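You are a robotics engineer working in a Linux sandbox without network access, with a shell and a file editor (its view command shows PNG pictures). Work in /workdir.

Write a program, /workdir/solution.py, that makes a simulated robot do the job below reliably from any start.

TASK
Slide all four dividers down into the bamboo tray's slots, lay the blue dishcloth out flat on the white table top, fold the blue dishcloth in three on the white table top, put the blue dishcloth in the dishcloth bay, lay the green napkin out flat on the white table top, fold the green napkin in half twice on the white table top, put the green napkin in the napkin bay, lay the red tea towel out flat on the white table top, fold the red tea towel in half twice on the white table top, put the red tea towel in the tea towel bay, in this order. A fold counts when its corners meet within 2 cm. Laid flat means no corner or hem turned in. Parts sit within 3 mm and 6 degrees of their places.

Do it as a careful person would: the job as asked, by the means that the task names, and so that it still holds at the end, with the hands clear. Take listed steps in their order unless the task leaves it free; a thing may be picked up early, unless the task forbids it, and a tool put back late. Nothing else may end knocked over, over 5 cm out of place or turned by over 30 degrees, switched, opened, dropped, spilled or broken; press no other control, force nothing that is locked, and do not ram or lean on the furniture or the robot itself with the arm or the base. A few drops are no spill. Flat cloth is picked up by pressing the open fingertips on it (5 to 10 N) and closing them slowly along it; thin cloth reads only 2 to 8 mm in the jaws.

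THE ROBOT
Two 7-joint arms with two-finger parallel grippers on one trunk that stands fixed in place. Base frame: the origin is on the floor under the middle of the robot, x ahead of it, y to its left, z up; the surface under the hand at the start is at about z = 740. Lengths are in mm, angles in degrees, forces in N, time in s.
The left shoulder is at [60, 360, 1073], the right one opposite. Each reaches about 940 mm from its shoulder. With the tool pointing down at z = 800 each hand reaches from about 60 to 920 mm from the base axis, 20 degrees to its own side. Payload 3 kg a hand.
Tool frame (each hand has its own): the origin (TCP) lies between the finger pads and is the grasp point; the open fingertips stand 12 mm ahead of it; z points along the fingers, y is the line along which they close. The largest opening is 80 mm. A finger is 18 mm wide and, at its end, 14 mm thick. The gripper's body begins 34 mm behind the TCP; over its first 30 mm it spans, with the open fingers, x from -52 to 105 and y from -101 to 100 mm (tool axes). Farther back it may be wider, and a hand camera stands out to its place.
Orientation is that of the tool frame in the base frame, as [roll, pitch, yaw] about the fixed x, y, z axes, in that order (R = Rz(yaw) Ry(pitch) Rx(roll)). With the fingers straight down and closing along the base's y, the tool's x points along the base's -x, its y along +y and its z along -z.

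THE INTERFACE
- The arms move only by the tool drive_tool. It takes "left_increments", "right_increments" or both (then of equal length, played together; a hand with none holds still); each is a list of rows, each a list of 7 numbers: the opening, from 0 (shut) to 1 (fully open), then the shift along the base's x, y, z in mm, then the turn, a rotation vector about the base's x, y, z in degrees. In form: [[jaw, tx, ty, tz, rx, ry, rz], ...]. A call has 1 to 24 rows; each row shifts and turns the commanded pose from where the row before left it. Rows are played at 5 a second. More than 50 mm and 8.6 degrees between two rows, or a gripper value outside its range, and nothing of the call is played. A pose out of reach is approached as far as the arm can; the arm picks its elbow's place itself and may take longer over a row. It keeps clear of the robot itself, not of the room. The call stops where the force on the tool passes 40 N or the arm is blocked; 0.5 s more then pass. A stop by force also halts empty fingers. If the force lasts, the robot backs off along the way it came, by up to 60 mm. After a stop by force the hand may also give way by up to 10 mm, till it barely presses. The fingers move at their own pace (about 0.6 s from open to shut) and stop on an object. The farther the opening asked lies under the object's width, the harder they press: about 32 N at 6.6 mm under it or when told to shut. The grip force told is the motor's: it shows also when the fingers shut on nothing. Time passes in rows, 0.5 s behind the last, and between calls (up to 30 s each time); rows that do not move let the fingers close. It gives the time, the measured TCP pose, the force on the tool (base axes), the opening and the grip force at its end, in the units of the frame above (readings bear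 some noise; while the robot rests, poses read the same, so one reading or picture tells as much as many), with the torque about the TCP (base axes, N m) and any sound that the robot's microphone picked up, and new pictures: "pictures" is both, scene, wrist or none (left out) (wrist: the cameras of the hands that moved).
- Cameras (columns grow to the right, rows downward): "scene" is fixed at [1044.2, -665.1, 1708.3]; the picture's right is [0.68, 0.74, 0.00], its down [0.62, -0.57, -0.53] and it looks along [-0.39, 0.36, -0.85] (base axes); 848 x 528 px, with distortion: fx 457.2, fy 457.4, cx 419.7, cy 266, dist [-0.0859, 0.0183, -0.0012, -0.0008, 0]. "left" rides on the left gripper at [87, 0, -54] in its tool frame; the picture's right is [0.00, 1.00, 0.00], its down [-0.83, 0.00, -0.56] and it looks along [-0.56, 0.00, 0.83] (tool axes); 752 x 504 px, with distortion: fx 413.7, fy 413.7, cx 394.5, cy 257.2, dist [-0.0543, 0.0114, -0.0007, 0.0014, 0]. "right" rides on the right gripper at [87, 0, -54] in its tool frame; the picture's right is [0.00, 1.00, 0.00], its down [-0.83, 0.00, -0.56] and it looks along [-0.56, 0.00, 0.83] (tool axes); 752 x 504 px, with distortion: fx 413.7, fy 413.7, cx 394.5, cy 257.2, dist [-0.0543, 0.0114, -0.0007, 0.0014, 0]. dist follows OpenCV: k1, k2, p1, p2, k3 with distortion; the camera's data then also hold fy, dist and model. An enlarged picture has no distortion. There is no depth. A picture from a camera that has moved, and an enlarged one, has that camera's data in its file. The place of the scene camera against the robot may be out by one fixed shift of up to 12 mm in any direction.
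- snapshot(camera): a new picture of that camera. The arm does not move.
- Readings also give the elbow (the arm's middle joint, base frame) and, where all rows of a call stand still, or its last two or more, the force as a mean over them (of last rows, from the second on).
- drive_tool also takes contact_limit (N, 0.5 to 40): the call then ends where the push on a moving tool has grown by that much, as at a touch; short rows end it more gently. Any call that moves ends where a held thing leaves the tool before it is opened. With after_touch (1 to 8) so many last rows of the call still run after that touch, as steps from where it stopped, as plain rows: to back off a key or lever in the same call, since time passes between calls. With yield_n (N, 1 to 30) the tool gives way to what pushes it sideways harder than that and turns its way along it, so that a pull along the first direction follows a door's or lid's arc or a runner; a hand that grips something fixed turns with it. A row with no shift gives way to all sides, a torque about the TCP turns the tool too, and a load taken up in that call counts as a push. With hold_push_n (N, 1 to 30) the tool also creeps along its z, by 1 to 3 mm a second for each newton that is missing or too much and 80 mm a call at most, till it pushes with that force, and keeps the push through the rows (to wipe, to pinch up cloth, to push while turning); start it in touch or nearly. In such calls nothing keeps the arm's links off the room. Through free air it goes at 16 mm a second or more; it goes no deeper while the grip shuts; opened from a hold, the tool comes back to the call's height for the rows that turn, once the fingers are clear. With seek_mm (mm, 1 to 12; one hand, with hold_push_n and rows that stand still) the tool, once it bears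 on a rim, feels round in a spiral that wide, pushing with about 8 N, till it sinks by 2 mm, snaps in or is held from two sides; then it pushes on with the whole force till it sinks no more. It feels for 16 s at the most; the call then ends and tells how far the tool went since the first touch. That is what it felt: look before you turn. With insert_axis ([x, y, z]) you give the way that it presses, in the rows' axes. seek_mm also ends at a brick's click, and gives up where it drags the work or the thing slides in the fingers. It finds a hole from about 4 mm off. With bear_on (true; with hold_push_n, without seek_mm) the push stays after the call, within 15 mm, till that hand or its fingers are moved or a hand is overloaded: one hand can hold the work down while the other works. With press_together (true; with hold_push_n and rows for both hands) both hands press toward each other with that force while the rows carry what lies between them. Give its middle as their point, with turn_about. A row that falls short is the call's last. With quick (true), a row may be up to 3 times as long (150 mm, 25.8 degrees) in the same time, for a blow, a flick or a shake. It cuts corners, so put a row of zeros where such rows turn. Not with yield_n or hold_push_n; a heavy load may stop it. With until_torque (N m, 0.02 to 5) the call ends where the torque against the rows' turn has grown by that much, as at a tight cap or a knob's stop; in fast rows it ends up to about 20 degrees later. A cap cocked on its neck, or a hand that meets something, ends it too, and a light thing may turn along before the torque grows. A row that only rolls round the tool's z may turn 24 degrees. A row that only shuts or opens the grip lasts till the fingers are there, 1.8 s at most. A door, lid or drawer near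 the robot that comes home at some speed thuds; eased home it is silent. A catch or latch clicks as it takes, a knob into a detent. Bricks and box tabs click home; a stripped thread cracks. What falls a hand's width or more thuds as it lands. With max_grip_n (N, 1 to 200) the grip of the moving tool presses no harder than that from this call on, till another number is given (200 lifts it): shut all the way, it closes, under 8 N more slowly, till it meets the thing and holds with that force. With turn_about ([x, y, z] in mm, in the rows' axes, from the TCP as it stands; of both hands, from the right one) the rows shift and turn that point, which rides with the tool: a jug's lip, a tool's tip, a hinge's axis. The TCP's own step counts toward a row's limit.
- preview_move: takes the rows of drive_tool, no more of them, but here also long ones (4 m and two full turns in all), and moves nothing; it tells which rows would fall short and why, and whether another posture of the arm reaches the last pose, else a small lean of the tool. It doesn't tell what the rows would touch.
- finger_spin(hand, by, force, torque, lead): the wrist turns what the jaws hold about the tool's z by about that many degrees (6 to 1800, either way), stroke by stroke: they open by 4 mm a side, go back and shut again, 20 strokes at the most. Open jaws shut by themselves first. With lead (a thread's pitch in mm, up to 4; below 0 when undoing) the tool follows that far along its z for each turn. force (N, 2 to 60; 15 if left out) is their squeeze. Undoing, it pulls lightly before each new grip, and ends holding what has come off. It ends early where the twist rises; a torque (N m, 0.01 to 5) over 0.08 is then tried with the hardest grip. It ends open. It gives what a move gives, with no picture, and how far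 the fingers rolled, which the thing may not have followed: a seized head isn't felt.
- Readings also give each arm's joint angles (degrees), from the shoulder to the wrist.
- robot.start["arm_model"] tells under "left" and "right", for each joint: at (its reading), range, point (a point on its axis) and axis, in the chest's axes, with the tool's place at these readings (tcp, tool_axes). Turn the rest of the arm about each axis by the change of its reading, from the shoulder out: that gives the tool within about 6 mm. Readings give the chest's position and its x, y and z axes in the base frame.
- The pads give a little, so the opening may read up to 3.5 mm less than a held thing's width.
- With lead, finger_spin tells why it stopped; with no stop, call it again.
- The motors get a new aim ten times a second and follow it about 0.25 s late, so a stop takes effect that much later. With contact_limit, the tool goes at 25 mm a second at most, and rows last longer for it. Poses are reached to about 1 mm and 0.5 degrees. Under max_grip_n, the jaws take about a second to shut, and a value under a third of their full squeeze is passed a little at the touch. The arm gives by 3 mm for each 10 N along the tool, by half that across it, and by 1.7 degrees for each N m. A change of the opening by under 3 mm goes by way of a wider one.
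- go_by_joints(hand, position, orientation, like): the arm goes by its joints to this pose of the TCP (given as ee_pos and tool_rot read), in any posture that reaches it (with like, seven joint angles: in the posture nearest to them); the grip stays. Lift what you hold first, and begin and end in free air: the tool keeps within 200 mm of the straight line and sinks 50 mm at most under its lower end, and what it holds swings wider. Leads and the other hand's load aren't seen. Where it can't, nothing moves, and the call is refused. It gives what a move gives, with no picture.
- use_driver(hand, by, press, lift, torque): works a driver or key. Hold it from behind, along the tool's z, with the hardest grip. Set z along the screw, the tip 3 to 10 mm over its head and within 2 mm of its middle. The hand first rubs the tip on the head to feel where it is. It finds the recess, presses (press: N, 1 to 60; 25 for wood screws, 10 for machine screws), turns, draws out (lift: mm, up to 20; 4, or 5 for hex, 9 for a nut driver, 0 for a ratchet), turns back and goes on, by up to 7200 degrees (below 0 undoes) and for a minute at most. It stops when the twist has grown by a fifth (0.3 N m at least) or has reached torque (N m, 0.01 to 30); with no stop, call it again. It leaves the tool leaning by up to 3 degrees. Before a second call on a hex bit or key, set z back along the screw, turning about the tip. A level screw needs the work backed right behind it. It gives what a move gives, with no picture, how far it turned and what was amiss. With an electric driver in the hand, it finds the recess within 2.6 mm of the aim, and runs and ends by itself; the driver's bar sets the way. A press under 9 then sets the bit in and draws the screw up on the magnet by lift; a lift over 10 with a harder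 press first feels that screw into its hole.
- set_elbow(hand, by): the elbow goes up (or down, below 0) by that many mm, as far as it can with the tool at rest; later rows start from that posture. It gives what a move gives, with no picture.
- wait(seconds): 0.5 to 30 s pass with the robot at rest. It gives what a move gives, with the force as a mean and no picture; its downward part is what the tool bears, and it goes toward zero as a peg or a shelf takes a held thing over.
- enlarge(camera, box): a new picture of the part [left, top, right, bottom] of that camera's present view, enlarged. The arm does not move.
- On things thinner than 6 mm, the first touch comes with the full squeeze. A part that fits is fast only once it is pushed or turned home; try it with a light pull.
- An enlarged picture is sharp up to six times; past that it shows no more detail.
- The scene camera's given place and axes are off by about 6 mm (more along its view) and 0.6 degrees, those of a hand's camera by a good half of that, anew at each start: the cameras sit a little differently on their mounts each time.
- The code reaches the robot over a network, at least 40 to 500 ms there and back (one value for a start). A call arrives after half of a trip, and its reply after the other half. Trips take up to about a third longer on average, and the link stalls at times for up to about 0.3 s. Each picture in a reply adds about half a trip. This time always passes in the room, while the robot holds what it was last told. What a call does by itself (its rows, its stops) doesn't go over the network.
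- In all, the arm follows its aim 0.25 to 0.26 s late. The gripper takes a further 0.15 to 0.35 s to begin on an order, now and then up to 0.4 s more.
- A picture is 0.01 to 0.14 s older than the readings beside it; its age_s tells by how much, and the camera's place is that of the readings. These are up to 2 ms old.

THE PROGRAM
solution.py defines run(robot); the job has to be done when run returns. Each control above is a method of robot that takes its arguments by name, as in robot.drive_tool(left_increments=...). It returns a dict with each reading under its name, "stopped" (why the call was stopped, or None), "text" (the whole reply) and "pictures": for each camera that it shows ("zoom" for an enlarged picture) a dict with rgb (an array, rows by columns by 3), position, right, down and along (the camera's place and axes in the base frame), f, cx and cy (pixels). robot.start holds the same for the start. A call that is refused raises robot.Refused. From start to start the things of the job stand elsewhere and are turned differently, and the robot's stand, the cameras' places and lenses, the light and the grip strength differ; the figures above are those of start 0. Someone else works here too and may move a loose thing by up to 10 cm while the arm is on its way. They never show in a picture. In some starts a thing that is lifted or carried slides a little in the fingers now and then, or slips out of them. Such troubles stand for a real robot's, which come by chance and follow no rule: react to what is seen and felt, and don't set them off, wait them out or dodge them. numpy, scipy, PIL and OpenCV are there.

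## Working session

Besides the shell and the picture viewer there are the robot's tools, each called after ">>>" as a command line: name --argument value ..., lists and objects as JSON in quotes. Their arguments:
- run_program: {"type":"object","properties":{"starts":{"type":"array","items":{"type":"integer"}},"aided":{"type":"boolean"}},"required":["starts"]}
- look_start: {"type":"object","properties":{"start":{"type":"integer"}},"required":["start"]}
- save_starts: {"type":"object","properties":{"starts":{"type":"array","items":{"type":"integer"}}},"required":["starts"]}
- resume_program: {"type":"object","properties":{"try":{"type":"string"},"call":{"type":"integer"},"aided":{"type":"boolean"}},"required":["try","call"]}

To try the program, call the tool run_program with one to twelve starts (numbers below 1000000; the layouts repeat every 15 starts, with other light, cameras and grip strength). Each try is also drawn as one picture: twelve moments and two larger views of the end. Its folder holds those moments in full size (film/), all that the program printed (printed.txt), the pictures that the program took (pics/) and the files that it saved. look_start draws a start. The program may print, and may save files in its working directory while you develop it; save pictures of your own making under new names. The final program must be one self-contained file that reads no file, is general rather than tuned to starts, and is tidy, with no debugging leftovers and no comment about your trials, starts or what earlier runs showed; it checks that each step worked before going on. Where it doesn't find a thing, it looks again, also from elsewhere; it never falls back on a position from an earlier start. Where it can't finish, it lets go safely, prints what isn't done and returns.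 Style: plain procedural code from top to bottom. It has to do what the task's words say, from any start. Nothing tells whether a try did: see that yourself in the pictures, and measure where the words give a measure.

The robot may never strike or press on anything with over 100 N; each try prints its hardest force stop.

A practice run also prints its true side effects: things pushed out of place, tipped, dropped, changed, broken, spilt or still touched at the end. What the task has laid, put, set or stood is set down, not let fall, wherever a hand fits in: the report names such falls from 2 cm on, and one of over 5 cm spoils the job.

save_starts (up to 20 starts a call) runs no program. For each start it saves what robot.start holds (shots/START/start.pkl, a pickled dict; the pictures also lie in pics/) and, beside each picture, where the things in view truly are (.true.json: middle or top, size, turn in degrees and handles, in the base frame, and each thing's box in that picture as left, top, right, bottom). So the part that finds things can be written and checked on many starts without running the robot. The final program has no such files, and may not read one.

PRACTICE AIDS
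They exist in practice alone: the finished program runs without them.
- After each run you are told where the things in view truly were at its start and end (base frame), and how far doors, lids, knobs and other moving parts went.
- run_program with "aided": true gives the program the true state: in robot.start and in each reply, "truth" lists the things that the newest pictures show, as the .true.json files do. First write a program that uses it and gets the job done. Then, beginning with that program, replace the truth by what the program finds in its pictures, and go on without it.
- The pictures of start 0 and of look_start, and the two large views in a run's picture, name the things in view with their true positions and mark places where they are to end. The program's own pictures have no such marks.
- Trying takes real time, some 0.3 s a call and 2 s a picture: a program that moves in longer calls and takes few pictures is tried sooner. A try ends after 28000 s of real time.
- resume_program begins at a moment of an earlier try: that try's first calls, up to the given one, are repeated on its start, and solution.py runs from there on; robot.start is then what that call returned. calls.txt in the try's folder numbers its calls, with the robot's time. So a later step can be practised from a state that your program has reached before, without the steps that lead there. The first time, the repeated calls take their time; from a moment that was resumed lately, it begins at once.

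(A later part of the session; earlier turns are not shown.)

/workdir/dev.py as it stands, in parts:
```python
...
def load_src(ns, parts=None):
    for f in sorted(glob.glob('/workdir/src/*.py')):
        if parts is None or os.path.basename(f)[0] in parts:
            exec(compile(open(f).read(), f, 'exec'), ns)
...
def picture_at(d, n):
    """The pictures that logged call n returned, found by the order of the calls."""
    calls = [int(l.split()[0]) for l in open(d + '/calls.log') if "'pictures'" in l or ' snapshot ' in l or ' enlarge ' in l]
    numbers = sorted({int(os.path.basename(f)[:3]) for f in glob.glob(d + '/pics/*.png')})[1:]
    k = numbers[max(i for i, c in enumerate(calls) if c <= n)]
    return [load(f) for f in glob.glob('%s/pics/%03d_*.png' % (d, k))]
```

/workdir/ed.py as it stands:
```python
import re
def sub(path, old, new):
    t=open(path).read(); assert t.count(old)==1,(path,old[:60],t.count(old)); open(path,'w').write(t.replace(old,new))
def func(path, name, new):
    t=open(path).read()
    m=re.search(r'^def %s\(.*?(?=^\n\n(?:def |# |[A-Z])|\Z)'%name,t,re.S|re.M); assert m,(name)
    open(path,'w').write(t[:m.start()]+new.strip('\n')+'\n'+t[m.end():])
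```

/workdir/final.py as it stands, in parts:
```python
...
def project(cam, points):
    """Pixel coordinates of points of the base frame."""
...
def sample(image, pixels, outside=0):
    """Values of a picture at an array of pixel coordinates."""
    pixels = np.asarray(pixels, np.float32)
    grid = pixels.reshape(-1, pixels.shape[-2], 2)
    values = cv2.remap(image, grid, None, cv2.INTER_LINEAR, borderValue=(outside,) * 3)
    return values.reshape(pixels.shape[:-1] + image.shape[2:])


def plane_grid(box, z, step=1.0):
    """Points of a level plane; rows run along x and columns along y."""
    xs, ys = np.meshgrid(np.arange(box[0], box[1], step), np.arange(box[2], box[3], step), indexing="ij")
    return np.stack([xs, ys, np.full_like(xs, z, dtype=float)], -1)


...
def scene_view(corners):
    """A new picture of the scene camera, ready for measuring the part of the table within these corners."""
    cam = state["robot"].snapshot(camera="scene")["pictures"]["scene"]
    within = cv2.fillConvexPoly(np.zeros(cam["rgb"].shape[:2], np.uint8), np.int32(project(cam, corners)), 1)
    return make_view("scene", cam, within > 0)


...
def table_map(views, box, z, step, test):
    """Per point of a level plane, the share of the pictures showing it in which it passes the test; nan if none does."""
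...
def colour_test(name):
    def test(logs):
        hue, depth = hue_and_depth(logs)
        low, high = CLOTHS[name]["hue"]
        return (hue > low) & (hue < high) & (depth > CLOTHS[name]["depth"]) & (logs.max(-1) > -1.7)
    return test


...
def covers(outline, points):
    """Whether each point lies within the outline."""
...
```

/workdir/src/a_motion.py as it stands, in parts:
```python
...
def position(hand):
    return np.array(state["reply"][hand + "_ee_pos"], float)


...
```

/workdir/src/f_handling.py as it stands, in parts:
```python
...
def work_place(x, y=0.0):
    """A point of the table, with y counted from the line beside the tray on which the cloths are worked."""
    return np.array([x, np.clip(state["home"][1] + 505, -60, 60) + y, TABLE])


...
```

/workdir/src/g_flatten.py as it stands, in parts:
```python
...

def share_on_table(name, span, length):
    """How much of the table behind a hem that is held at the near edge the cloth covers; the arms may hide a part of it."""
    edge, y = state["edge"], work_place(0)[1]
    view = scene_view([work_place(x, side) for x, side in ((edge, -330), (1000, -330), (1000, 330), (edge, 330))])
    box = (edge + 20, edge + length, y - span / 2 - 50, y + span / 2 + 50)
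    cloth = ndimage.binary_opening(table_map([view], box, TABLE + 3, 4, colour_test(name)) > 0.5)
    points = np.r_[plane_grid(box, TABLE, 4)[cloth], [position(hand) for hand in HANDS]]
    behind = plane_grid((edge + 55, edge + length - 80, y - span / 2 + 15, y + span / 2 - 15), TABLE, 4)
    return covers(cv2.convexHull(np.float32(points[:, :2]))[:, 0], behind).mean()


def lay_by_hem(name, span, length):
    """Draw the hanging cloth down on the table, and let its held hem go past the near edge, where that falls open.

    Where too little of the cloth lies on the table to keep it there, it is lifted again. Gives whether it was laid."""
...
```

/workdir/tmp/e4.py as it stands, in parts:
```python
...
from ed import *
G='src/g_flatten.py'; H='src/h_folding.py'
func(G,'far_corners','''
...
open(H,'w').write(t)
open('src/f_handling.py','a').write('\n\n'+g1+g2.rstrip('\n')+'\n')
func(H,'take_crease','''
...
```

```bash
cd /workdir && cat src/d_dividers.py
```

```text
# ---------------------------------------------------------------- putting the dividers in

GRIP_HEIGHT = 36.0
CARRY_HEIGHT = TABLE + TRAY_RIM + GRIP_HEIGHT + 22


def survey():
    """Find the table's edge and the tray, and learn how the right camera sits on its mount."""
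    views, pose = [], None
    for target, tilt in (((700, -480), 24), ((620, -300), 0), ((620, -650), 0)):
        if pose is None:
            views.append(look("right", target, 500, 0, park("left"), tilts=(tilt,)))
            state["edge"] = table_edge(views)
            pose = None if state["edge"] is None else search_tray(views)
    if pose is None:
        return False
    for least in (30, 30, 20, 12):
        views = [look("right", pose[:2] + [20, 0], 420, 170),
                 look("right", pose[:2] + [0, 20], 420, 90),
                 look("right", pose[:2] + [-80, 170], 420, 90),
                 look("right", pose[:2] + [-80, -150], 420, 90),
                 look("right", pose[:2] + [-100, 20], 300, 50, tilts=(34,)),
                 look("right", pose[:2] + [-110, 0], 380, 0, tilts=(20,))]
        pose = next(p for p in (search_tray(views[1:2]), search_tray(views), pose) if p is not None)
        pose = fit_outline(views[1:2], TRAY, pose, (16, 6))[0]
        pose, points, mount = fit_outline(views, TRAY, pose, (14, 8, 4, 2), calibrate=True)
        views = [remounted(v, mount) for v in views]
        if all(len(fit_outline([v], TRAY, pose, (2,), free=[])[1]) > least for v in views):
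            break
    else:
        return False
    state["mount"]["right"] = mount
    state["edge"] = table_edge(views) or state["edge"]
    state["tray"] = pose
    labels = [placed(pose, [[(side * x + dx, y, TRAY_FLOOR) for y in range(-44, 45, 2)]
                            for x, _ in BAYS.values() for dx in (-5, 0, 5)]) for side in (1, -1)]
    lettering = [np.abs(np.diff(sample(views[1]["logs"], project(views[1], p))[..., 0], 2)).mean() for p in labels]
    state["way round"] = 1 if lettering[0] > lettering[1] else -1
    note("calibrated", pose, len(points), mount, lettering, state["edge"])
    return True


def locate_tray():
    """Measure the tray's pose anew; gives the picture, or None where the tray isn't found."""
    for height, yaw in ((420, 90), (480, 150), (500, 30)):
        view = look("right", state["tray"][:2] + [0, 20], height, yaw)
        pose, points, _ = fit_outline([view], tray_shape(), state["tray"], (10, 4, 2))
        if not tray_is_pinned(points):
            pose = search_tray([view])
            if pose is None:
                continue
            pose, points, _ = fit_outline([view], tray_shape(), pose, (24, 10, 4, 2))
        if tray_is_pinned(points):
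            state["tray"] = pose
            note("tray", pose[[0, 1, 3]], len(points))
            return view
    return None


def slot_place(n, tray=None):
    return placed(state["tray"] if tray is None else tray, [slot_offset(n), 0, 0])


def holds(hand, width):
    return abs(opening(hand) - width) < 4


def let_go_of_wood(hand="right", gap=28):
    go(way(hand, jaw=gap), way(hand, at(aim(hand)[0], max(aim(hand)[0][2], CARRY_HEIGHT) + 10), speed=200))


def slide_tray(goal):
    """Slide the tray over the table to a pose, by the seated divider that is best in reach."""
    def ease(n):
        ends = [slot_place(n, pose) + (TRAY_RIM + 30) * UP for pose in (state["tray"], goal)]
        return min(0, *[reach_margin("right", p, DOWN) for p in ends]) - abs(slot_offset(n)) / 50

    n = max(state["filled"], key=ease)
    grip, R = slot_place(n) + (TRAY_RIM - 3) * UP, tool(state["tray"][3] + 90)
    go(way("right", at(grip, CARRY_HEIGHT), R, 28, speed=450))
    if not go(way("right", grip + 22 * UP), way("right", grip, speed=60))["stopped"]:
        go(way("right", jaw=0))
        if holds("right", DIVIDER_THICKNESS):
            go(way("right", at(slot_place(n, goal), grip[2]), tool(goal[3] + 90), speed=110))
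            state["tray"] = goal.copy()
    let_go_of_wood()


def finger_room(p, R, gap, others):
    """How far the open fingers stay from the tray and from the other dividers."""
    points = [(x, side * (gap / 2 + y), z) for x in (-9, 9) for side in (-1, 1)
              for y, z in ((0, 12), (7, 12), (14, 12), (7, 4), (14, 4), (14, -4), (19, -11), (24, -18), (12, -18), (30, -28))]
    things = [(tray_shape(), state["tray"])] + [(DIVIDER, other) for other in others]
    return min(distance_to(shape, pose, p + np.array(points) @ R.T).min() for shape, pose in things)


def free_spot(views, others):
    """The pose in which a divider could stand clear of everything, where both hands reach it."""
    box = (state["edge"] + 15, 800, state["tray"][1] + 100, state["tray"][1] + 700)
    grid = plane_grid(box, TABLE + 20, 5.0)
    free = (table_map(views, box, TABLE, 5.0, lambda logs: is_table(logs) | is_walnut(logs, 55)) > 0.4) & ~inside_tray(grid, 5)
    for other in others:
        free &= distance_to(DIVIDER, other, grid) > 3
    room = 5 * ndimage.distance_transform_edt(np.pad(ndimage.binary_closing(free, iterations=1), 1))[1:-1, 1:-1]
    far = np.maximum(np.linalg.norm(grid[..., :2] + [0, 55] - SHOULDER["left"][:2], axis=-1) - 740, 0)
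    best = (-np.inf, None)
    for yaw in range(60, 121, 3):
        line = np.zeros((61, 61), bool)
        line[tuple(np.int32(np.outer(heading(yaw)[:2], np.arange(-30, 31)) + 30.5))] = True
        score = np.minimum(ndimage.minimum_filter(room, footprint=line, mode="constant"), 55) - far / 3 - abs(yaw - 90) / 8
        if score.max() > best[0]:
            best = (score.max(), np.r_[grid.reshape(-1, 3)[score.argmax()], yaw, 0, 0])
    return best[1]


def stand_divider_down(hand, spot, R):
    """Stand the held divider on the table with the fingers over this spot, pressed level, and let go."""
    height = max(aim(hand)[0][2], CARRY_HEIGHT + 20)
    go(way(hand, at(aim(hand)[0], height), speed=120), way(hand, at(spot, height), R, speed=200))
    if opening(hand) > 8:
        go(way(hand, at(spot, TABLE + 75), speed=120))
        go(way(hand, at(spot, TABLE + FINGERTIP + 1), speed=25), contact_limit=8)
    let_go_of_wood(hand, max(opening(hand) + 12, 24))


def fetch_divider(pose):
    """Draw a divider that stands beyond upright reach nearer, with the hand leaning out to it."""
    yaw = pose[3] % 180
    choices = [(lean, along) for lean in range(0, 23, 2) for along in sorted(range(-120, 121, 20), key=abs)]
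    choices.sort(key=lambda c: c[0] + abs(c[1]) / 12)
    margins = [reach_margin("right", placed(pose, [along, 0, 13]), tool(yaw, lean, yaw - 90)) for lean, along in choices]
    lean, along = choices[int(np.argmax(np.minimum(margins, 1)))]
    grip, R = placed(pose, [along, 0, 13]), tool(yaw, lean, yaw - 90)
    note("fetch", pose[[0, 1, 3]], lean, along)
    go(way("right", grip - 80 * R[:, 2] - 15 * heading(yaw - 90), R, 44, speed=450))
    if not go(way("right", grip - 25 * R[:, 2]), way("right", grip, speed=100))["stopped"]:
        go(way("right", jaw=0))
        if holds("right", DIVIDER_THICKNESS):
            nearer = grip + [min(720 - pose[0], -60), 10, 1]
            go(way("right", grip + [-25, 0, 2], speed=80), way("right", nearer, tool(yaw), speed=120))
            go(way("right", nearer - 10 * UP, speed=25), contact_limit=4)
    let_go_of_wood(gap=36)


def pick_divider(pose):
    """Measure a standing divider from right above, and lift it by its middle. Gives its pose, or None."""
    view = look("right", pose, 390, pose[3] % 180)
    near = standing_dividers([view], (pose[0] - 150, pose[0] + 150, pose[1] - 250, pose[1] + 250))
    near.sort(key=lambda p: distance_to(DIVIDER, p, pose[:3]))
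    if not near or np.linalg.norm(near[0][:2] - pose[:2]) > 40:
        return None
    pose, points, _ = fit_outline([view], DIVIDER, near[0], (3, 2))
    note("pick", pose[[0, 1, 3]], len(points), (points[:, 1] > 5).sum(), (points[:, 1] < -5).sum(), (points[:, 0] > 149).sum(), (points[:, 0] < -149).sum())
    if min((points[:, 1] > 5).sum(), (points[:, 1] < -5).sum()) < 5 or (np.abs(points[:, 0]) > 149).sum() < 3:
        return None
    grip, R = at(pose, TABLE + GRIP_HEIGHT), tool(pose[3] % 180)
    gap = next((gap for gap in (34, 28, 23) if finger_room(grip, R, gap, near[1:]) > 5), 19)
    go(way("right", grip + 100 * UP, R, 60, speed=450), pictures="wrist")
    again, points, _ = fit_outline([view_of("right")], DIVIDER, pose, (10, 4))
    if len(points) < 12 or (np.abs(own_axes(pose, again[:3]))[:2] > [18, 6]).any():
        note("   again", again - pose, len(points))
        return None
    go(way("right", grip + 22 * UP, jaw=gap), way("right", rows=1))
    if not go(way("right", grip + 12 * UP), way("right", grip, speed=60))["stopped"]:
        go(way("right", jaw=0))
        if holds("right", DIVIDER_THICKNESS):
            state["off middle"] = (position("right") - pose[:3]) @ heading(pose[3] % 180)
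            state["grip height"] = position("right")[2] - TABLE
            room = min([distance_to(DIVIDER, other, spine(pose)).min() for other in near[1:]], default=100)
            inward = np.clip(state["edge"] + 75 - spine(pose)[:, 0].min(), 0, max(room - 30, 0))
            pose[0] += inward
            go(way("right", grip + [inward, 0, 1], speed=120), way("right", at(pose, CARRY_HEIGHT), speed=150))
            return pose
    let_go_of_wood(gap=gap)
    return None


def insert_divider(n, failures):
    """Slide the held divider into slot n; after failures it begins a little to one side. Gives whether it is seated.

    It is rolled and tipped so that one lower corner dips between the ribs, shifted along itself till that end meets
    the wall, levelled, shifted across till it meets the ribs, and then stood upright and pushed down."""
    yaw = state["tray"][3]
    across, along = heading(yaw), heading(yaw + 90)
    upright = tool(yaw + 90)
    low_edge = upright.T @ (-6 * across - state["grip height"] * UP)
    middle, seat = slot_place(n) + state["off middle"] * along, TABLE + TRAY_FLOOR + state["grip height"]

    def rolled(edge, roll=22, tip=0.0, **pace):
        R = turn(across, -tip) @ tool(yaw + 90, roll, yaw)
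        return way("right", edge - R @ low_edge, R, **pace)

    def held():
        return holds("right", DIVIDER_THICKNESS)

    shift, back = ((-0.5, 2.7), (-2.5, 2.0), (1.0, 4.0), (-1.0, 0.5))[failures % 4]
    before = middle + shift * across - back * along + (TRAY_RIM + 1.2) * UP
    beyond = before + 6 * along
    if held():
        go(way("right", at(middle, CARRY_HEIGHT), upright, speed=220), rolled(before + 12 * UP, tip=2), rolled(before, tip=2, rows=3),
           rolled(before, tip=2), rolled(beyond, tip=2, rows=4), rolled(beyond - 5 * UP, rows=3))
    if not held():
        return False
    note("   dipped", position("right")[2] - seat, state["reply"]["right_force"], state["reply"]["right_torque"])
    go(rolled(beyond - 5 * UP, rows=3), rolled(beyond - 5 * UP - along - (shift + 10) * across, rows=6), hold_push_n=3)
    note("   across", position("right")[2] - seat, state["reply"]["right_force"], state["reply"]["right_torque"])
    edge = aim("right")[0] + aim("right")[1] @ low_edge
    go(*[rolled(edge - 3 * share * across, 22 * (1 - share)) for share in np.linspace(0, 1, 8)[1:]], hold_push_n=3)
    note("   upright", position("right")[2] - seat, state["reply"]["right_force"], state["reply"]["right_torque"])
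    line = aim("right")[0] + 0.7 * across
    if held():
        go(way("right", at(line, min(line[2], seat + 32)), upright, speed=15), way("right", rows=3), contact_limit=8)
    note("   entered", position("right")[2] - seat, state["reply"]["right_force"], state["reply"]["right_torque"])
    if held() and abs(state["reply"]["right_torque"] @ across) < 0.25 + 0.04 * failures:
        go(way("right", at(line, seat - 6), speed=25), contact_limit=8)
    note("insert", n, failures, position("right")[2] - seat, state["reply"]["right_torque"], opening("right"))
    if not held() or position("right")[2] > seat + 4:
        return False
    go(way("right", at(middle, seat), speed=25))
    let_go_of_wood()
    return True


def turn_divider_over(spot):
    """Pass a divider that the right hand holds flat to the left one, which stands it on its edge."""
    giving, taking = tool(180, 45, 90), tool(0, 45, -90)
    p = np.array([700.0, state["tray"][1] + TRAY_WIDTH + 70, 880.0])
    grip = p + [-110, 0, 0] + 6 * giving[:, 2] - 10 * taking[:, 2]
    go(way("right", at(p, 900), tool(135), speed=200), both(way("right", p, giving), way("left", grip - 130 * taking[:, 2], taking, 64)))
    if holds("right", DIVIDER_HEIGHT):
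        go(way("left", grip, speed=100))
        go(way("left", jaw=0))
    note("handover", opening("left"), opening("right"), state["reply"]["left_force"])
    if holds("left", DIVIDER_THICKNESS):
        go(way("right", jaw=75), way("right", p - 80 * giving[:, 2], speed=150), way("right", p + [-60, -230, 130], tool(110), speed=400))
        go(way("left", R=tool(0)))
        stand_divider_down("left", spot[:3] + (110 - state["off middle"]) * heading(spot[3]), tool(spot[3] - 180))
    else:
        go(way("left", jaw=70), way("left", grip - 130 * taking[:, 2]), park("left"))
        stand_divider_down("right", spot[:3] - state["off middle"] * heading(spot[3]), tool(spot[3]))
    go(way("left", at(aim("left")[0], 950), jaw=80, speed=400), park("left"))


def shift_stray(pose, height, standing):
    """Press on a divider that the fingers can't take, and draw it into reach, or toward the side with more room."""
    def room(p):
        return min(distance_to(shape, place, at(p, TABLE + 40)) for shape, place in
                   [(tray_shape()[3:] or tray_shape(), state["tray"])] + [(DIVIDER, other) for other in standing])

    top, yaw = pose[:3] + height / 2 * UP, pose[3] % 180
    beyond = -reach_margin("right", top + 40 * UP, DOWN)
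    if beyond < 10:
        shift, R = max((side * 28 * heading(yaw + 90) for side in (1, -1)), key=lambda s: room(top + 0.6 * s)), tool(yaw)
    elif inside_tray(top) and state["filled"] and state["tray"][0] > state["edge"] + 150:
        slide_tray(state["tray"] - [min(beyond + 30, state["tray"][0] - state["edge"] - 110), 0, 0, 0, 0, 0])
        return True
    else:
        behind = state["tray"][1] + TRAY_WIDTH / 2 + 25 - spine(pose)[:, 1].min()
        shift = np.array([0, behind + 10, 0]) if behind > 15 and not inside_tray(top) else np.array([-beyond - 50, 0, 0])
        top = top + 40 * (shift[1] > 0) * heading(yaw)
        R = reaching("right", top + np.maximum(shift, 0) + 20 * UP, tool(180))
    go(way("right", top - 80 * R[:, 2], R, 0, speed=450), way("right", top - (FINGERTIP + 15) * R[:, 2], speed=120))
    go(way("right", rows=10), hold_push_n=5)
    go(way("right", aim("right")[0] + shift, speed=max(np.linalg.norm(shift) / 4, 30)), hold_push_n=5)
    go(way("right", aim("right")[0] - 90 * R[:, 2]))
    return True


def rescue_divider(views, standing):
    """Find a divider that lies or leans somewhere, and stand it on the table. Gives whether one was moved."""
    y = state["tray"][1]
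    views = views + [look("right", (x, y + 40), 430, 90) for x in (500, 640, 800)]
    for shape in DIVIDER_SHAPES:
        strays = stray_dividers(views, shape, (250, 1100, y - 260, y + 700), standing)
        note("strays", np.round(strays, 1).tolist())
        if strays:
            break
    else:
        return False
    pose, yaw = strays[0], strays[0][3] % 180
    close = [look("right", pose[:3] + side * heading(yaw + 90), 380, yaw) for side in (120, 0)]
    box = (pose[0] - 180, pose[0] + 180, pose[1] - 220, pose[1] + 220)
    guesses = [pose, pose + [0, 0, 0, 0, 0, 90]] + stray_dividers(close, shape, box, standing)[:1]
    strays = best_dividers(close + views, shape, guesses, (8, 4, 2), ANYHOW, 0.5, standing)
    note("closer", np.round(strays, 1).tolist())
    if not strays:
        return False
    pose, yaw = strays[0], strays[0][3] % 180
    axis = axes_of(pose)[:, 0] * -np.sign(axes_of(pose)[:, 0] @ heading(yaw))
    sine, cosine = np.abs(heading(pose[5])[1::-1])
    width, height = 12 * cosine + 41 * sine, 41 * cosine + 12 * sine
    flat, choices = width > height, []
    R = tool(yaw, np.clip(-math.degrees(math.asin(axis[2])), -10, 16) * (width > height), yaw)
    for along in range(-15, 91, 15) if flat else range(-75, 76, 15):
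        p = pose[:3] + along * axis + (height / 2 - 6) * UP
        p[2] = max(p[2], TABLE + FINGERTIP + 1.5 + TRAY_FLOOR * inside_tray(p, 35))
        for play in (22, 15, 9):
            room = min(finger_room(p, R, width + play, standing), play / 2, reach_margin("right", p, R) + 15)
            choices.append((room - abs(along - 55 * flat) / 30, room, along, width + play, p))
    _, room, along, gap, grip = max(choices, key=lambda c: c[0])
    note("rescue", flat, room, along, gap, grip)
    if room < 1:
        return shift_stray(pose, height, standing)
    spot = free_spot(views, standing)
    note("spot", spot)
    go(way("right", grip + 70 * UP, R, gap, speed=450), way("right", grip + 30 * UP))
    go(way("right", grip, speed=25), contact_limit=10)
    go(way("right", jaw=0))
    state["off middle"] = along
    note("gripped", opening("right"), position("right") - grip)
    if opening("right") > 8:
        go(way("right", at(grip, max(grip[2] + 40, CARRY_HEIGHT) + 45), speed=100))
    if holds("right", DIVIDER_HEIGHT):
        turn_divider_over(spot)
    elif opening("right") > 8:
        stand_divider_down("right", spot[:3] - along * heading(spot[3]), tool(spot[3]))
    else:
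        let_go_of_wood()
    return True


def put_in_dividers():
    """Fill the four slots, nearest first; the tray is drawn nearer for a slot beyond reach."""
    filled, waiting, doubt, fruitless, failures = state["filled"], [], False, 0, 0
    for _ in range(60):
        if len(filled) == 4 or fruitless == 3:
            break
        if not waiting:
            y = state["tray"][1] + TRAY_WIDTH / 2 + 210
            views = [look("right", (x + 50 * fruitless, y), 430, 90 - 25 * fruitless, tilts=(12, 24, 34)) for x in (540, 760)]
            waiting = standing_dividers(views, (0, 1100, y - 320, y + 420), 1.6 if doubt else 0.8)
            note("loose", np.round(waiting, 1)[:, [0, 1, 3]].tolist() if waiting else [])
            doubt = False
            if len(waiting) + len(filled) < 4 and locate_tray() is not None and rescue_divider(views, waiting):
                waiting, fruitless = [], 0
                continue
            fruitless = 0 if waiting else fruitless + 1
            if not waiting:
                continue
        waiting.sort(key=lambda p: reach_margin("right", p[:3], DOWN) - 130 * (spine(p)[:, 0].min() < state["edge"] + 40))
        pose = waiting.pop()
        if reach_margin("right", at(pose, TABLE + GRIP_HEIGHT + 100), DOWN) < 8:
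            fetch_divider(pose)
            waiting = []
            continue
        n = min((k for k in range(4) if k not in filled), key=lambda k: slot_place(k)[0])
        short = next(d for d in range(0, 600, 5) if reach_margin("right", at(slot_place(n), CARRY_HEIGHT) - [d, 0, 0], DOWN) > -3)
        if short and filled and locate_tray() is not None:
            slide_tray(state["tray"] - [short + 10, 0, 0, 0, 0, 0])
        if locate_tray() is None:
            break
        pose = pick_divider(pose)
        if pose is not None and insert_divider(n, failures):
            filled.append(n)
            failures = 0
            continue
        waiting, doubt, failures = [], pose is None, failures + (pose is not None)
        if holds("right", DIVIDER_THICKNESS):
            stand_divider_down("right", pose, tool(pose[3] % 180))
        else:
            go(way("right", at(aim("right")[0], CARRY_HEIGHT + 60)))
    return len(filled) == 4


def put_tray_back():
    for _ in range(3):
        if not state["filled"] or locate_tray() is None or (np.abs(state["tray"] - state["home"])[ON_TABLE] < [8, 8, 3]).all():
            break
        slide_tray(state["home"])


def calibrate_left_camera():
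    """Learn how the left camera sits on its mount, from the tray, whose pose is known."""
    x, y = state["tray"][0], max(state["tray"][1] + 380, -80)
    go(way("right", [330, -620, 1100], tool(60), speed=450))
    views = []
    for eye, yaw, tilt in (((x - 130, y, 1060), -90, 34), ((x - 250, y - 40, 1100), -50, 34), ((x - 110, y + 20, 1150), -110, 28)):
        go(way("left", *camera_pose(eye, yaw, tilt), 80, speed=450), pictures="wrist")
        views.append(view_of("left"))
    _, points, mount = fit_outline(views, tray_shape(), state["tray"], (14, 8, 4, 2), [], True)
    if len(points) > 150 and np.abs(mount[:3]).max() < 11:
        state["mount"]["left"] = mount
    note("left", len(points), mount)
```

```bash
cd /workdir && python3 - <<'EOF'
from ed import sub, func
G='src/g_flatten.py'; F='src/f_handling.py'; H='src/h_folding.py'; I='src/i_run.py'
func(G,'share_on_table','''def share_on_table(name, span, length):
    """How much of the table behind a hem that is held at the near edge the cloth covers; the arms may hide a part of it.

    The scene camera's place is set right by where it shows the table's edge."""
    edge, y = state["edge"], work_place(0)[1]
    view = scene_view([work_place(x, side) for x, side in ((edge, -330), (1000, -330), (1000, 330), (edge, 330))])
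    light = sample(view["logs"], project(view, plane_grid((edge - 44, edge + 44, y - 330, y + 500), TABLE))).mean((1, 2))
    view["position"] = np.subtract(view["position"], [np.abs(light[8:] - light[:-8]).argmax() - 40, 0, 0])
    box = (edge + 20, edge + length, y - span / 2 - 50, y + span / 2 + 50)
    cloth = ndimage.binary_opening(table_map([view], box, TABLE + 3, 4, colour_test(name)) > 0.5)
    points = np.r_[plane_grid(box, TABLE, 4)[cloth], [position(hand) for hand in HANDS]]
    behind = plane_grid((edge + 55, edge + length - 80, y - span / 2 + 15, y + span / 2 - 15), TABLE, 4)
    return covers(cv2.convexHull(np.float32(points[:, :2]))[:, 0], behind).mean()
''')
EOF
cat > tmp/cov2.py <<'EOF'
import sys,glob,re,cv2,numpy as np
sys.path.insert(0,'/workdir')
import dev
ns={}; dev.load_src(ns); st=ns['state']
class R:
    def snapshot(s,camera): return {'pictures':{'scene':s.cam}}
rows=[]
for run in sys.argv[1:]:
  for d in sorted(glob.glob('runs/%s_start*'%run)):
    L=open(d+'/notes.txt').read().split('\n')
    st.update(white={},robot=R()); sh=[]
    for i,l in enumerate(L):
        if ' calibrated ' in l: st['home']=np.array(re.findall(r'\[([-0-9. e]+)\]', l)[1].split(),float); st['edge']=float(l.split()[-1])
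        if ' CLOTH ' in l: name=l.split('CLOTH ')[1]
        if ' stretched ' in l: span=float(l.split()[4])
        m=re.match(r'\[(\d+) \d+\] covered ([0-9.]+) True',l)
        if m:
            st['robot'].cam=dev.picture_at(d,int(m.group(1)))[0]
            st['reply']={h+'_ee_pos':ns['work_place'](st['edge']-20,s*span/2) for h,s in (('left',1),('right',-1))}
            short,long=ns['CLOTHS'][name]['sides']
            views=[]; plain=ns['scene_view']; ns['scene_view']=lambda c:(views.append(plain(c)),views[-1])[1]
            c=ns['share_on_table'](name,span,long if span<short-10 else short); ns['scene_view']=plain
            sh.append(int(round((st['robot'].cam['position']-views[0]['position'])[0])))
            nxt=next((n for n in L[i+1:] if ' shot ' in n),'').split('shot')[-1].split('area')[0]
            rows.append((round(c,2),m.group(2),d[-3:],name[:3],span,nxt))
    print(d,sh)
for r in sorted(rows):
    if r[0]<0.995 or 'draw 0.5' in r[-1] or 'draw 0.6' in r[-1]: print(*r)
print(len(rows))
EOF
python3 tmp/cov2.py 040 039
```

```text
runs/040_start192 [13, 13, 13, 13, 13]
runs/040_start193 [3, 3, 3]
runs/040_start194 [1, 3, 2, 2]
runs/040_start195 [8, 8, 8, 8, 8]
runs/040_start196 [7, 7, 7, 7, 7, 7]
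runs/040_start197 [-3, -3, -2, -2]
runs/040_start198 [-5, -5, -5, -5, -5, -5]
runs/040_start199 [10, 11, 10, 11, 12]
runs/040_start200 [9, 9, 9, 9, 9, 10, 9, 9]
runs/040_start201 [-4, -4, -4, -4]
runs/040_start202 [9, 9, 10, 10]
runs/040_start203 [-3, -2, -3, -2, -2, -2]
runs/039_start180 [17, 17, 17, 17, 17]
runs/039_start181 [11, 10, 10]
runs/039_start182 [19, 19, 19, 19, 19]
runs/039_start183 [-15, -15, -15, -15, -15, -15]
runs/039_start184 [-1, -1, -1, -1]
runs/039_start185 [10, 10, 10]
runs/039_start186 [-18, -18, -18, -18, -18, -18]
runs/039_start187 [12, 12, 13]
runs/039_start188 [1, 0, 0, 1, 0, 0, 0, 0, 0, 0]
runs/039_start189 [14, 14, 14, 14, 14, 14]
runs/039_start190 [6, 6, 6, 6, 6, 6, 6, 6]
runs/039_start191 [6, 6, 6, 6]
0.0 0.0 182 gre 238.0  17 partner True 
0.0 0.0 190 gre 214.0  20 take 1 0.22 
0.0 0.0 190 gre 230.0  19 partner True 
0.0 0.0 190 gre 234.0  17 partner True 
0.0 0.0 190 gre 239.0  18 partner False 
0.0 0.01 190 gre 230.0  13 partner True 
0.0 0.02 190 gre 229.0  14 partner False 
0.0 0.02 200 red 357.0  12 partner False 
0.01 0.02 196 gre 224.0  3 partner True 
0.02 0.08 182 gre 237.0  16 partner False 
0.09 0.12 200 red 349.0  11 partner True 
0.13 0.12 203 red 218.0  11 partner True 
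0.15 0.09 183 red 221.0  4 partner True 
0.16 0.28 182 gre 243.0  18 partner B 
0.18 0.18 188 gre 214.0  24 partner True 
0.25 0.27 191 red 326.0  7 partner False 
0.25 0.33 192 gre 208.0  14 partner B 
0.26 0.23 201 gre 164.0  11 partner True 
0.3 0.21 186 gre 192.0 
0.35 0.44 192 gre 244.0  17 partner B 
0.36 0.43 180 gre 191.0  14 partner B 
0.55 0.64 192 gre 228.0  16 partner False 
0.57 0.61 189 red 300.0  15 partner True 
0.59 0.56 201 gre 198.0  16 take 1 0.23 
0.6 0.65 196 gre 244.0  14 partner B 
0.67 0.82 182 gre 215.0  4 take 1 0.44 
0.69 0.74 200 red 347.0  13 partner True 
0.69 0.78 199 gre 211.0  20 take 0 0.19 
0.73 0.78 189 red 240.0  17 draw 0.76 
0.81 0.83 191 red 203.0  11 draw 0.60 
0.87 0.9 195 red 307.0  20 draw 0.55 
0.89 0.92 202 red 361.0  14 draw 0.76 
0.9 0.96 189 red 234.0  19 draw 0.76 
0.92 0.94 202 gre 191.0  4 draw 0.62 
0.94 0.83 186 gre 186.0  19 draw 0.63 
0.95 0.99 199 gre 182.0  15 draw 0.61 
0.95 0.99 202 red 349.0  16 draw 0.70 
0.96 0.93 183 red 226.0  8 draw 0.70 
0.97 0.97 187 red 346.0  13 draw 0.80 
0.97 0.97 196 gre 205.0  16 draw 0.73 
0.97 0.99 192 blu 202.0  5 draw 0.68 
0.97 0.99 200 red 314.0  15 draw 0.67 
0.98 0.98 191 red 242.0  14 draw 0.82 
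0.98 0.99 193 gre 176.0  4 draw 0.63 
0.98 0.99 196 gre 187.0  6 draw 0.67 
0.98 1.0 199 red 331.0  23 draw 0.70 
0.99 0.87 186 gre 223.0  9 draw 0.69 
0.99 0.89 186 gre 194.0  7 draw 0.68 
0.99 0.97 183 red 191.0  6 draw 0.70 
0.99 0.99 181 red 221.0  5 draw 0.83 
0.99 1.0 181 red 323.0  13 draw 0.73 
0.99 1.0 181 red 326.0  20 draw 0.72 
0.99 1.0 188 gre 201.0  3 draw 0.74 
1.0 0.98 186 gre 181.0  5 draw 0.65 
1.0 0.99 183 red 295.0  19 draw 0.66 
1.0 0.99 190 gre 174.0  5 draw 0.65 
1.0 0.99 198 gre 179.0  15 draw 0.63 
1.0 1.0 180 gre 189.0  16 draw 0.58 
1.0 1.0 184 gre 157.0  15 draw 0.67 
1.0 1.0 184 gre 227.0  7 draw 0.69 
1.0 1.0 188 gre 179.0  11 draw 0.68 
1.0 1.0 201 gre 175.0  22 draw 0.59 
123
```

```bash
cd /workdir && for d in runs/040_start* runs/039_start*; do grep -E "\] short " $d/notes.txt | while read l; do n=$(echo "$l" | sed -E 's/^\[([0-9]+) .*/\1/'); echo "${d: -3} $(awk -v n=$n '$1==n' $d/calls.log | sed -E 's/ j \[[^]]*\]//g; s/ f \[[^]]*\]//g; s/\|\| stops.*##/##/; s/out of reach, approached as far as the arm can//; s/real.*rows//' | cut -c1-330)"; done; done | head -40
```

```text
203 160  8 {'quick': True} | l [493.4, -162.5, 841.8] [179.9, 0.0, -178.9] w 41.6 | r [849.7, -172.4, 834.4] [179.8, -12.2, 1.5] w 42.0 ## left hand : row 8 (row 8: the arm would meet the other arm; short by 25.0 mm and 0.0 degrees)
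203 166  2 {} | l [494.8, -177.7, 779.8] [-179.9, 0.1, -178.5] w 2.4 | r [854.4, -171.5, 793.7] [-179.2, -15.7, 1.0] w 2.5 ## left hand : row 1 (row 1: the arm would meet the other arm; short by 15.0 mm and 0.0 degrees)
203 168  18 {} | l [493.0, -177.7, 844.7] [-179.9, 0.1, -178.5] w 2.4 | r [851.7, -175.2, 856.2] [-178.2, -12.7, 0.8] w 2.5 ## left hand : row 1 (row 1: the arm would meet the other arm; short by 12.0 mm and 0.0 degrees)
203 169  18 {} | l [493.4, -177.6, 850.3] [-179.9, 0.1, -179.0] w 2.4 | r [852.8, -173.8, 855.6] [-178.8, -12.8, 0.5] w 2.5 ## left hand : row 1 (row 1: the arm would meet the other arm; short by 8.0 mm and 0.0 degrees)
203 172  23 {} | l [875.6, 149.7, 1009.2] [158.5, 5.3, 88.0] w 2.4 | r [879.8, -249.1, 1013.5] [-162.6, 3.1, -88.8] w 1.9 || stops so far: 2, the hardest at 40 N
203 319  11 {} | l [348.6, -3.1, 797.3] [179.8, 13.6, 90.3] w 3.8 | r [349.0, -94.6, 769.0] [-179.6, 13.8, -89.7] w 3.9 ## left hand : row 11 (row 11: the arm would meet the other arm; short by 27.0 mm and 0.0 degrees)
203 320  1 {} | l [348.6, -4.0, 791.5] [179.8, 13.6, 90.3] w 3.8 | r [346.6, -95.4, 765.2] [179.7, 13.7, -90.3] w 3.9 ## left hand : row 1 (row 1: the arm would meet the other arm; short by 26.0 mm and 0.0 degrees)
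180 199  14 {'quick': True} | l [729.6, -97.8, 846.4] [177.6, -27.7, 17.4] w 42.0 | r [522.4, -160.1, 839.7] [-179.4, 6.5, -166.2] w 41.9 ## left hand : row 14 (row 14: the arm would meet the other arm; short by 21.0 mm and 5.0 degrees) / right hand out of reach, approached as far as the arm can: row 14 (row 14: the arm would meet t
180 200  1 {} | l [730.5, -97.7, 846.3] [177.5, -27.8, 17.5] w 42.0 | r [521.5, -161.9, 836.6] [180.0, 6.4, -168.3] w 41.9 ## left hand : row 1 (row 1: the arm would meet the other arm; short by 24.0 mm and 5.0 degrees)
180 202  5 {} | l [739.5, -112.1, 802.0] [179.6, -28.5, 13.0] w 42.0 | r [521.4, -161.9, 783.4] [-180.0, 6.3, -168.3] w 41.9 ## left hand : row 3 (row 3: the arm would meet the other arm; short by 16.0 mm and 1.0 degrees)
180 203  3 {} | l [740.5, -113.0, 798.9] [179.6, -28.5, 13.0] w 42.0 | r [522.5, -162.2, 783.8] [-180.0, 6.3, -168.3] w 41.9 ## left hand : row 1 (row 1: the arm would meet the other arm; short by 14.0 mm and 1.0 degrees)
181 77  7 {'quick': True} | l [474.4, -10.7, 850.9] [179.7, -0.1, -177.2] w 42.2 | r [834.0, -26.2, 832.9] [-179.9, -21.8, 2.6] w 41.8 ## left hand : row 7 (row 7: the arm would meet the other arm; short by 35.0 mm and 0.0 degrees)
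181 78  1 {} | l [475.1, -20.8, 845.9] [179.8, 0.0, -177.2] w 42.2 | r [833.3, -28.4, 837.9] [179.9, -22.2, 3.1] w 41.8 ## left hand : row 1 (row 1: the arm would meet the other arm; short by 29.0 mm and 0.0 degrees)
181 80  5 {} | l [475.6, -23.1, 842.8] [179.8, 0.0, -177.2] w 42.2 | r [834.8, -28.9, 821.6] [179.9, -22.2, 3.1] w 41.8 ## left hand : row 1 (row 1: the arm would meet the other arm; short by 20.0 mm and 0.0 degrees)
181 81  5 {} | l [475.2, -23.5, 841.7] [179.8, 0.0, -177.2] w 42.2 | r [832.2, -28.2, 820.2] [-179.9, -21.8, 2.9] w 41.8 ## left hand : row 1 (row 1: the arm would meet the other arm; short by 18.0 mm and 0.0 degrees)
181 111  16 {} | l [628.8, 2.6, 941.5] [-179.9, 17.7, 131.3] w 3.3 | r [682.5, -70.0, 941.5] [179.8, 12.0, -51.5] w 3.7 ## left hand : row 8 (row 8: the arm would meet the other arm; short by 3.0 mm and 3.0 degrees)
185 15  9 {'quick': True} | r [813.0, -115.9, 767.9] [-172.8, 0.8, -102.1] w 12.1
188 17  8 {'pictures': 'wrist', 'quick': True} | r [635.6, -190.5, 1140.2] [-179.7, -34.3, -89.8] w 79.0
```

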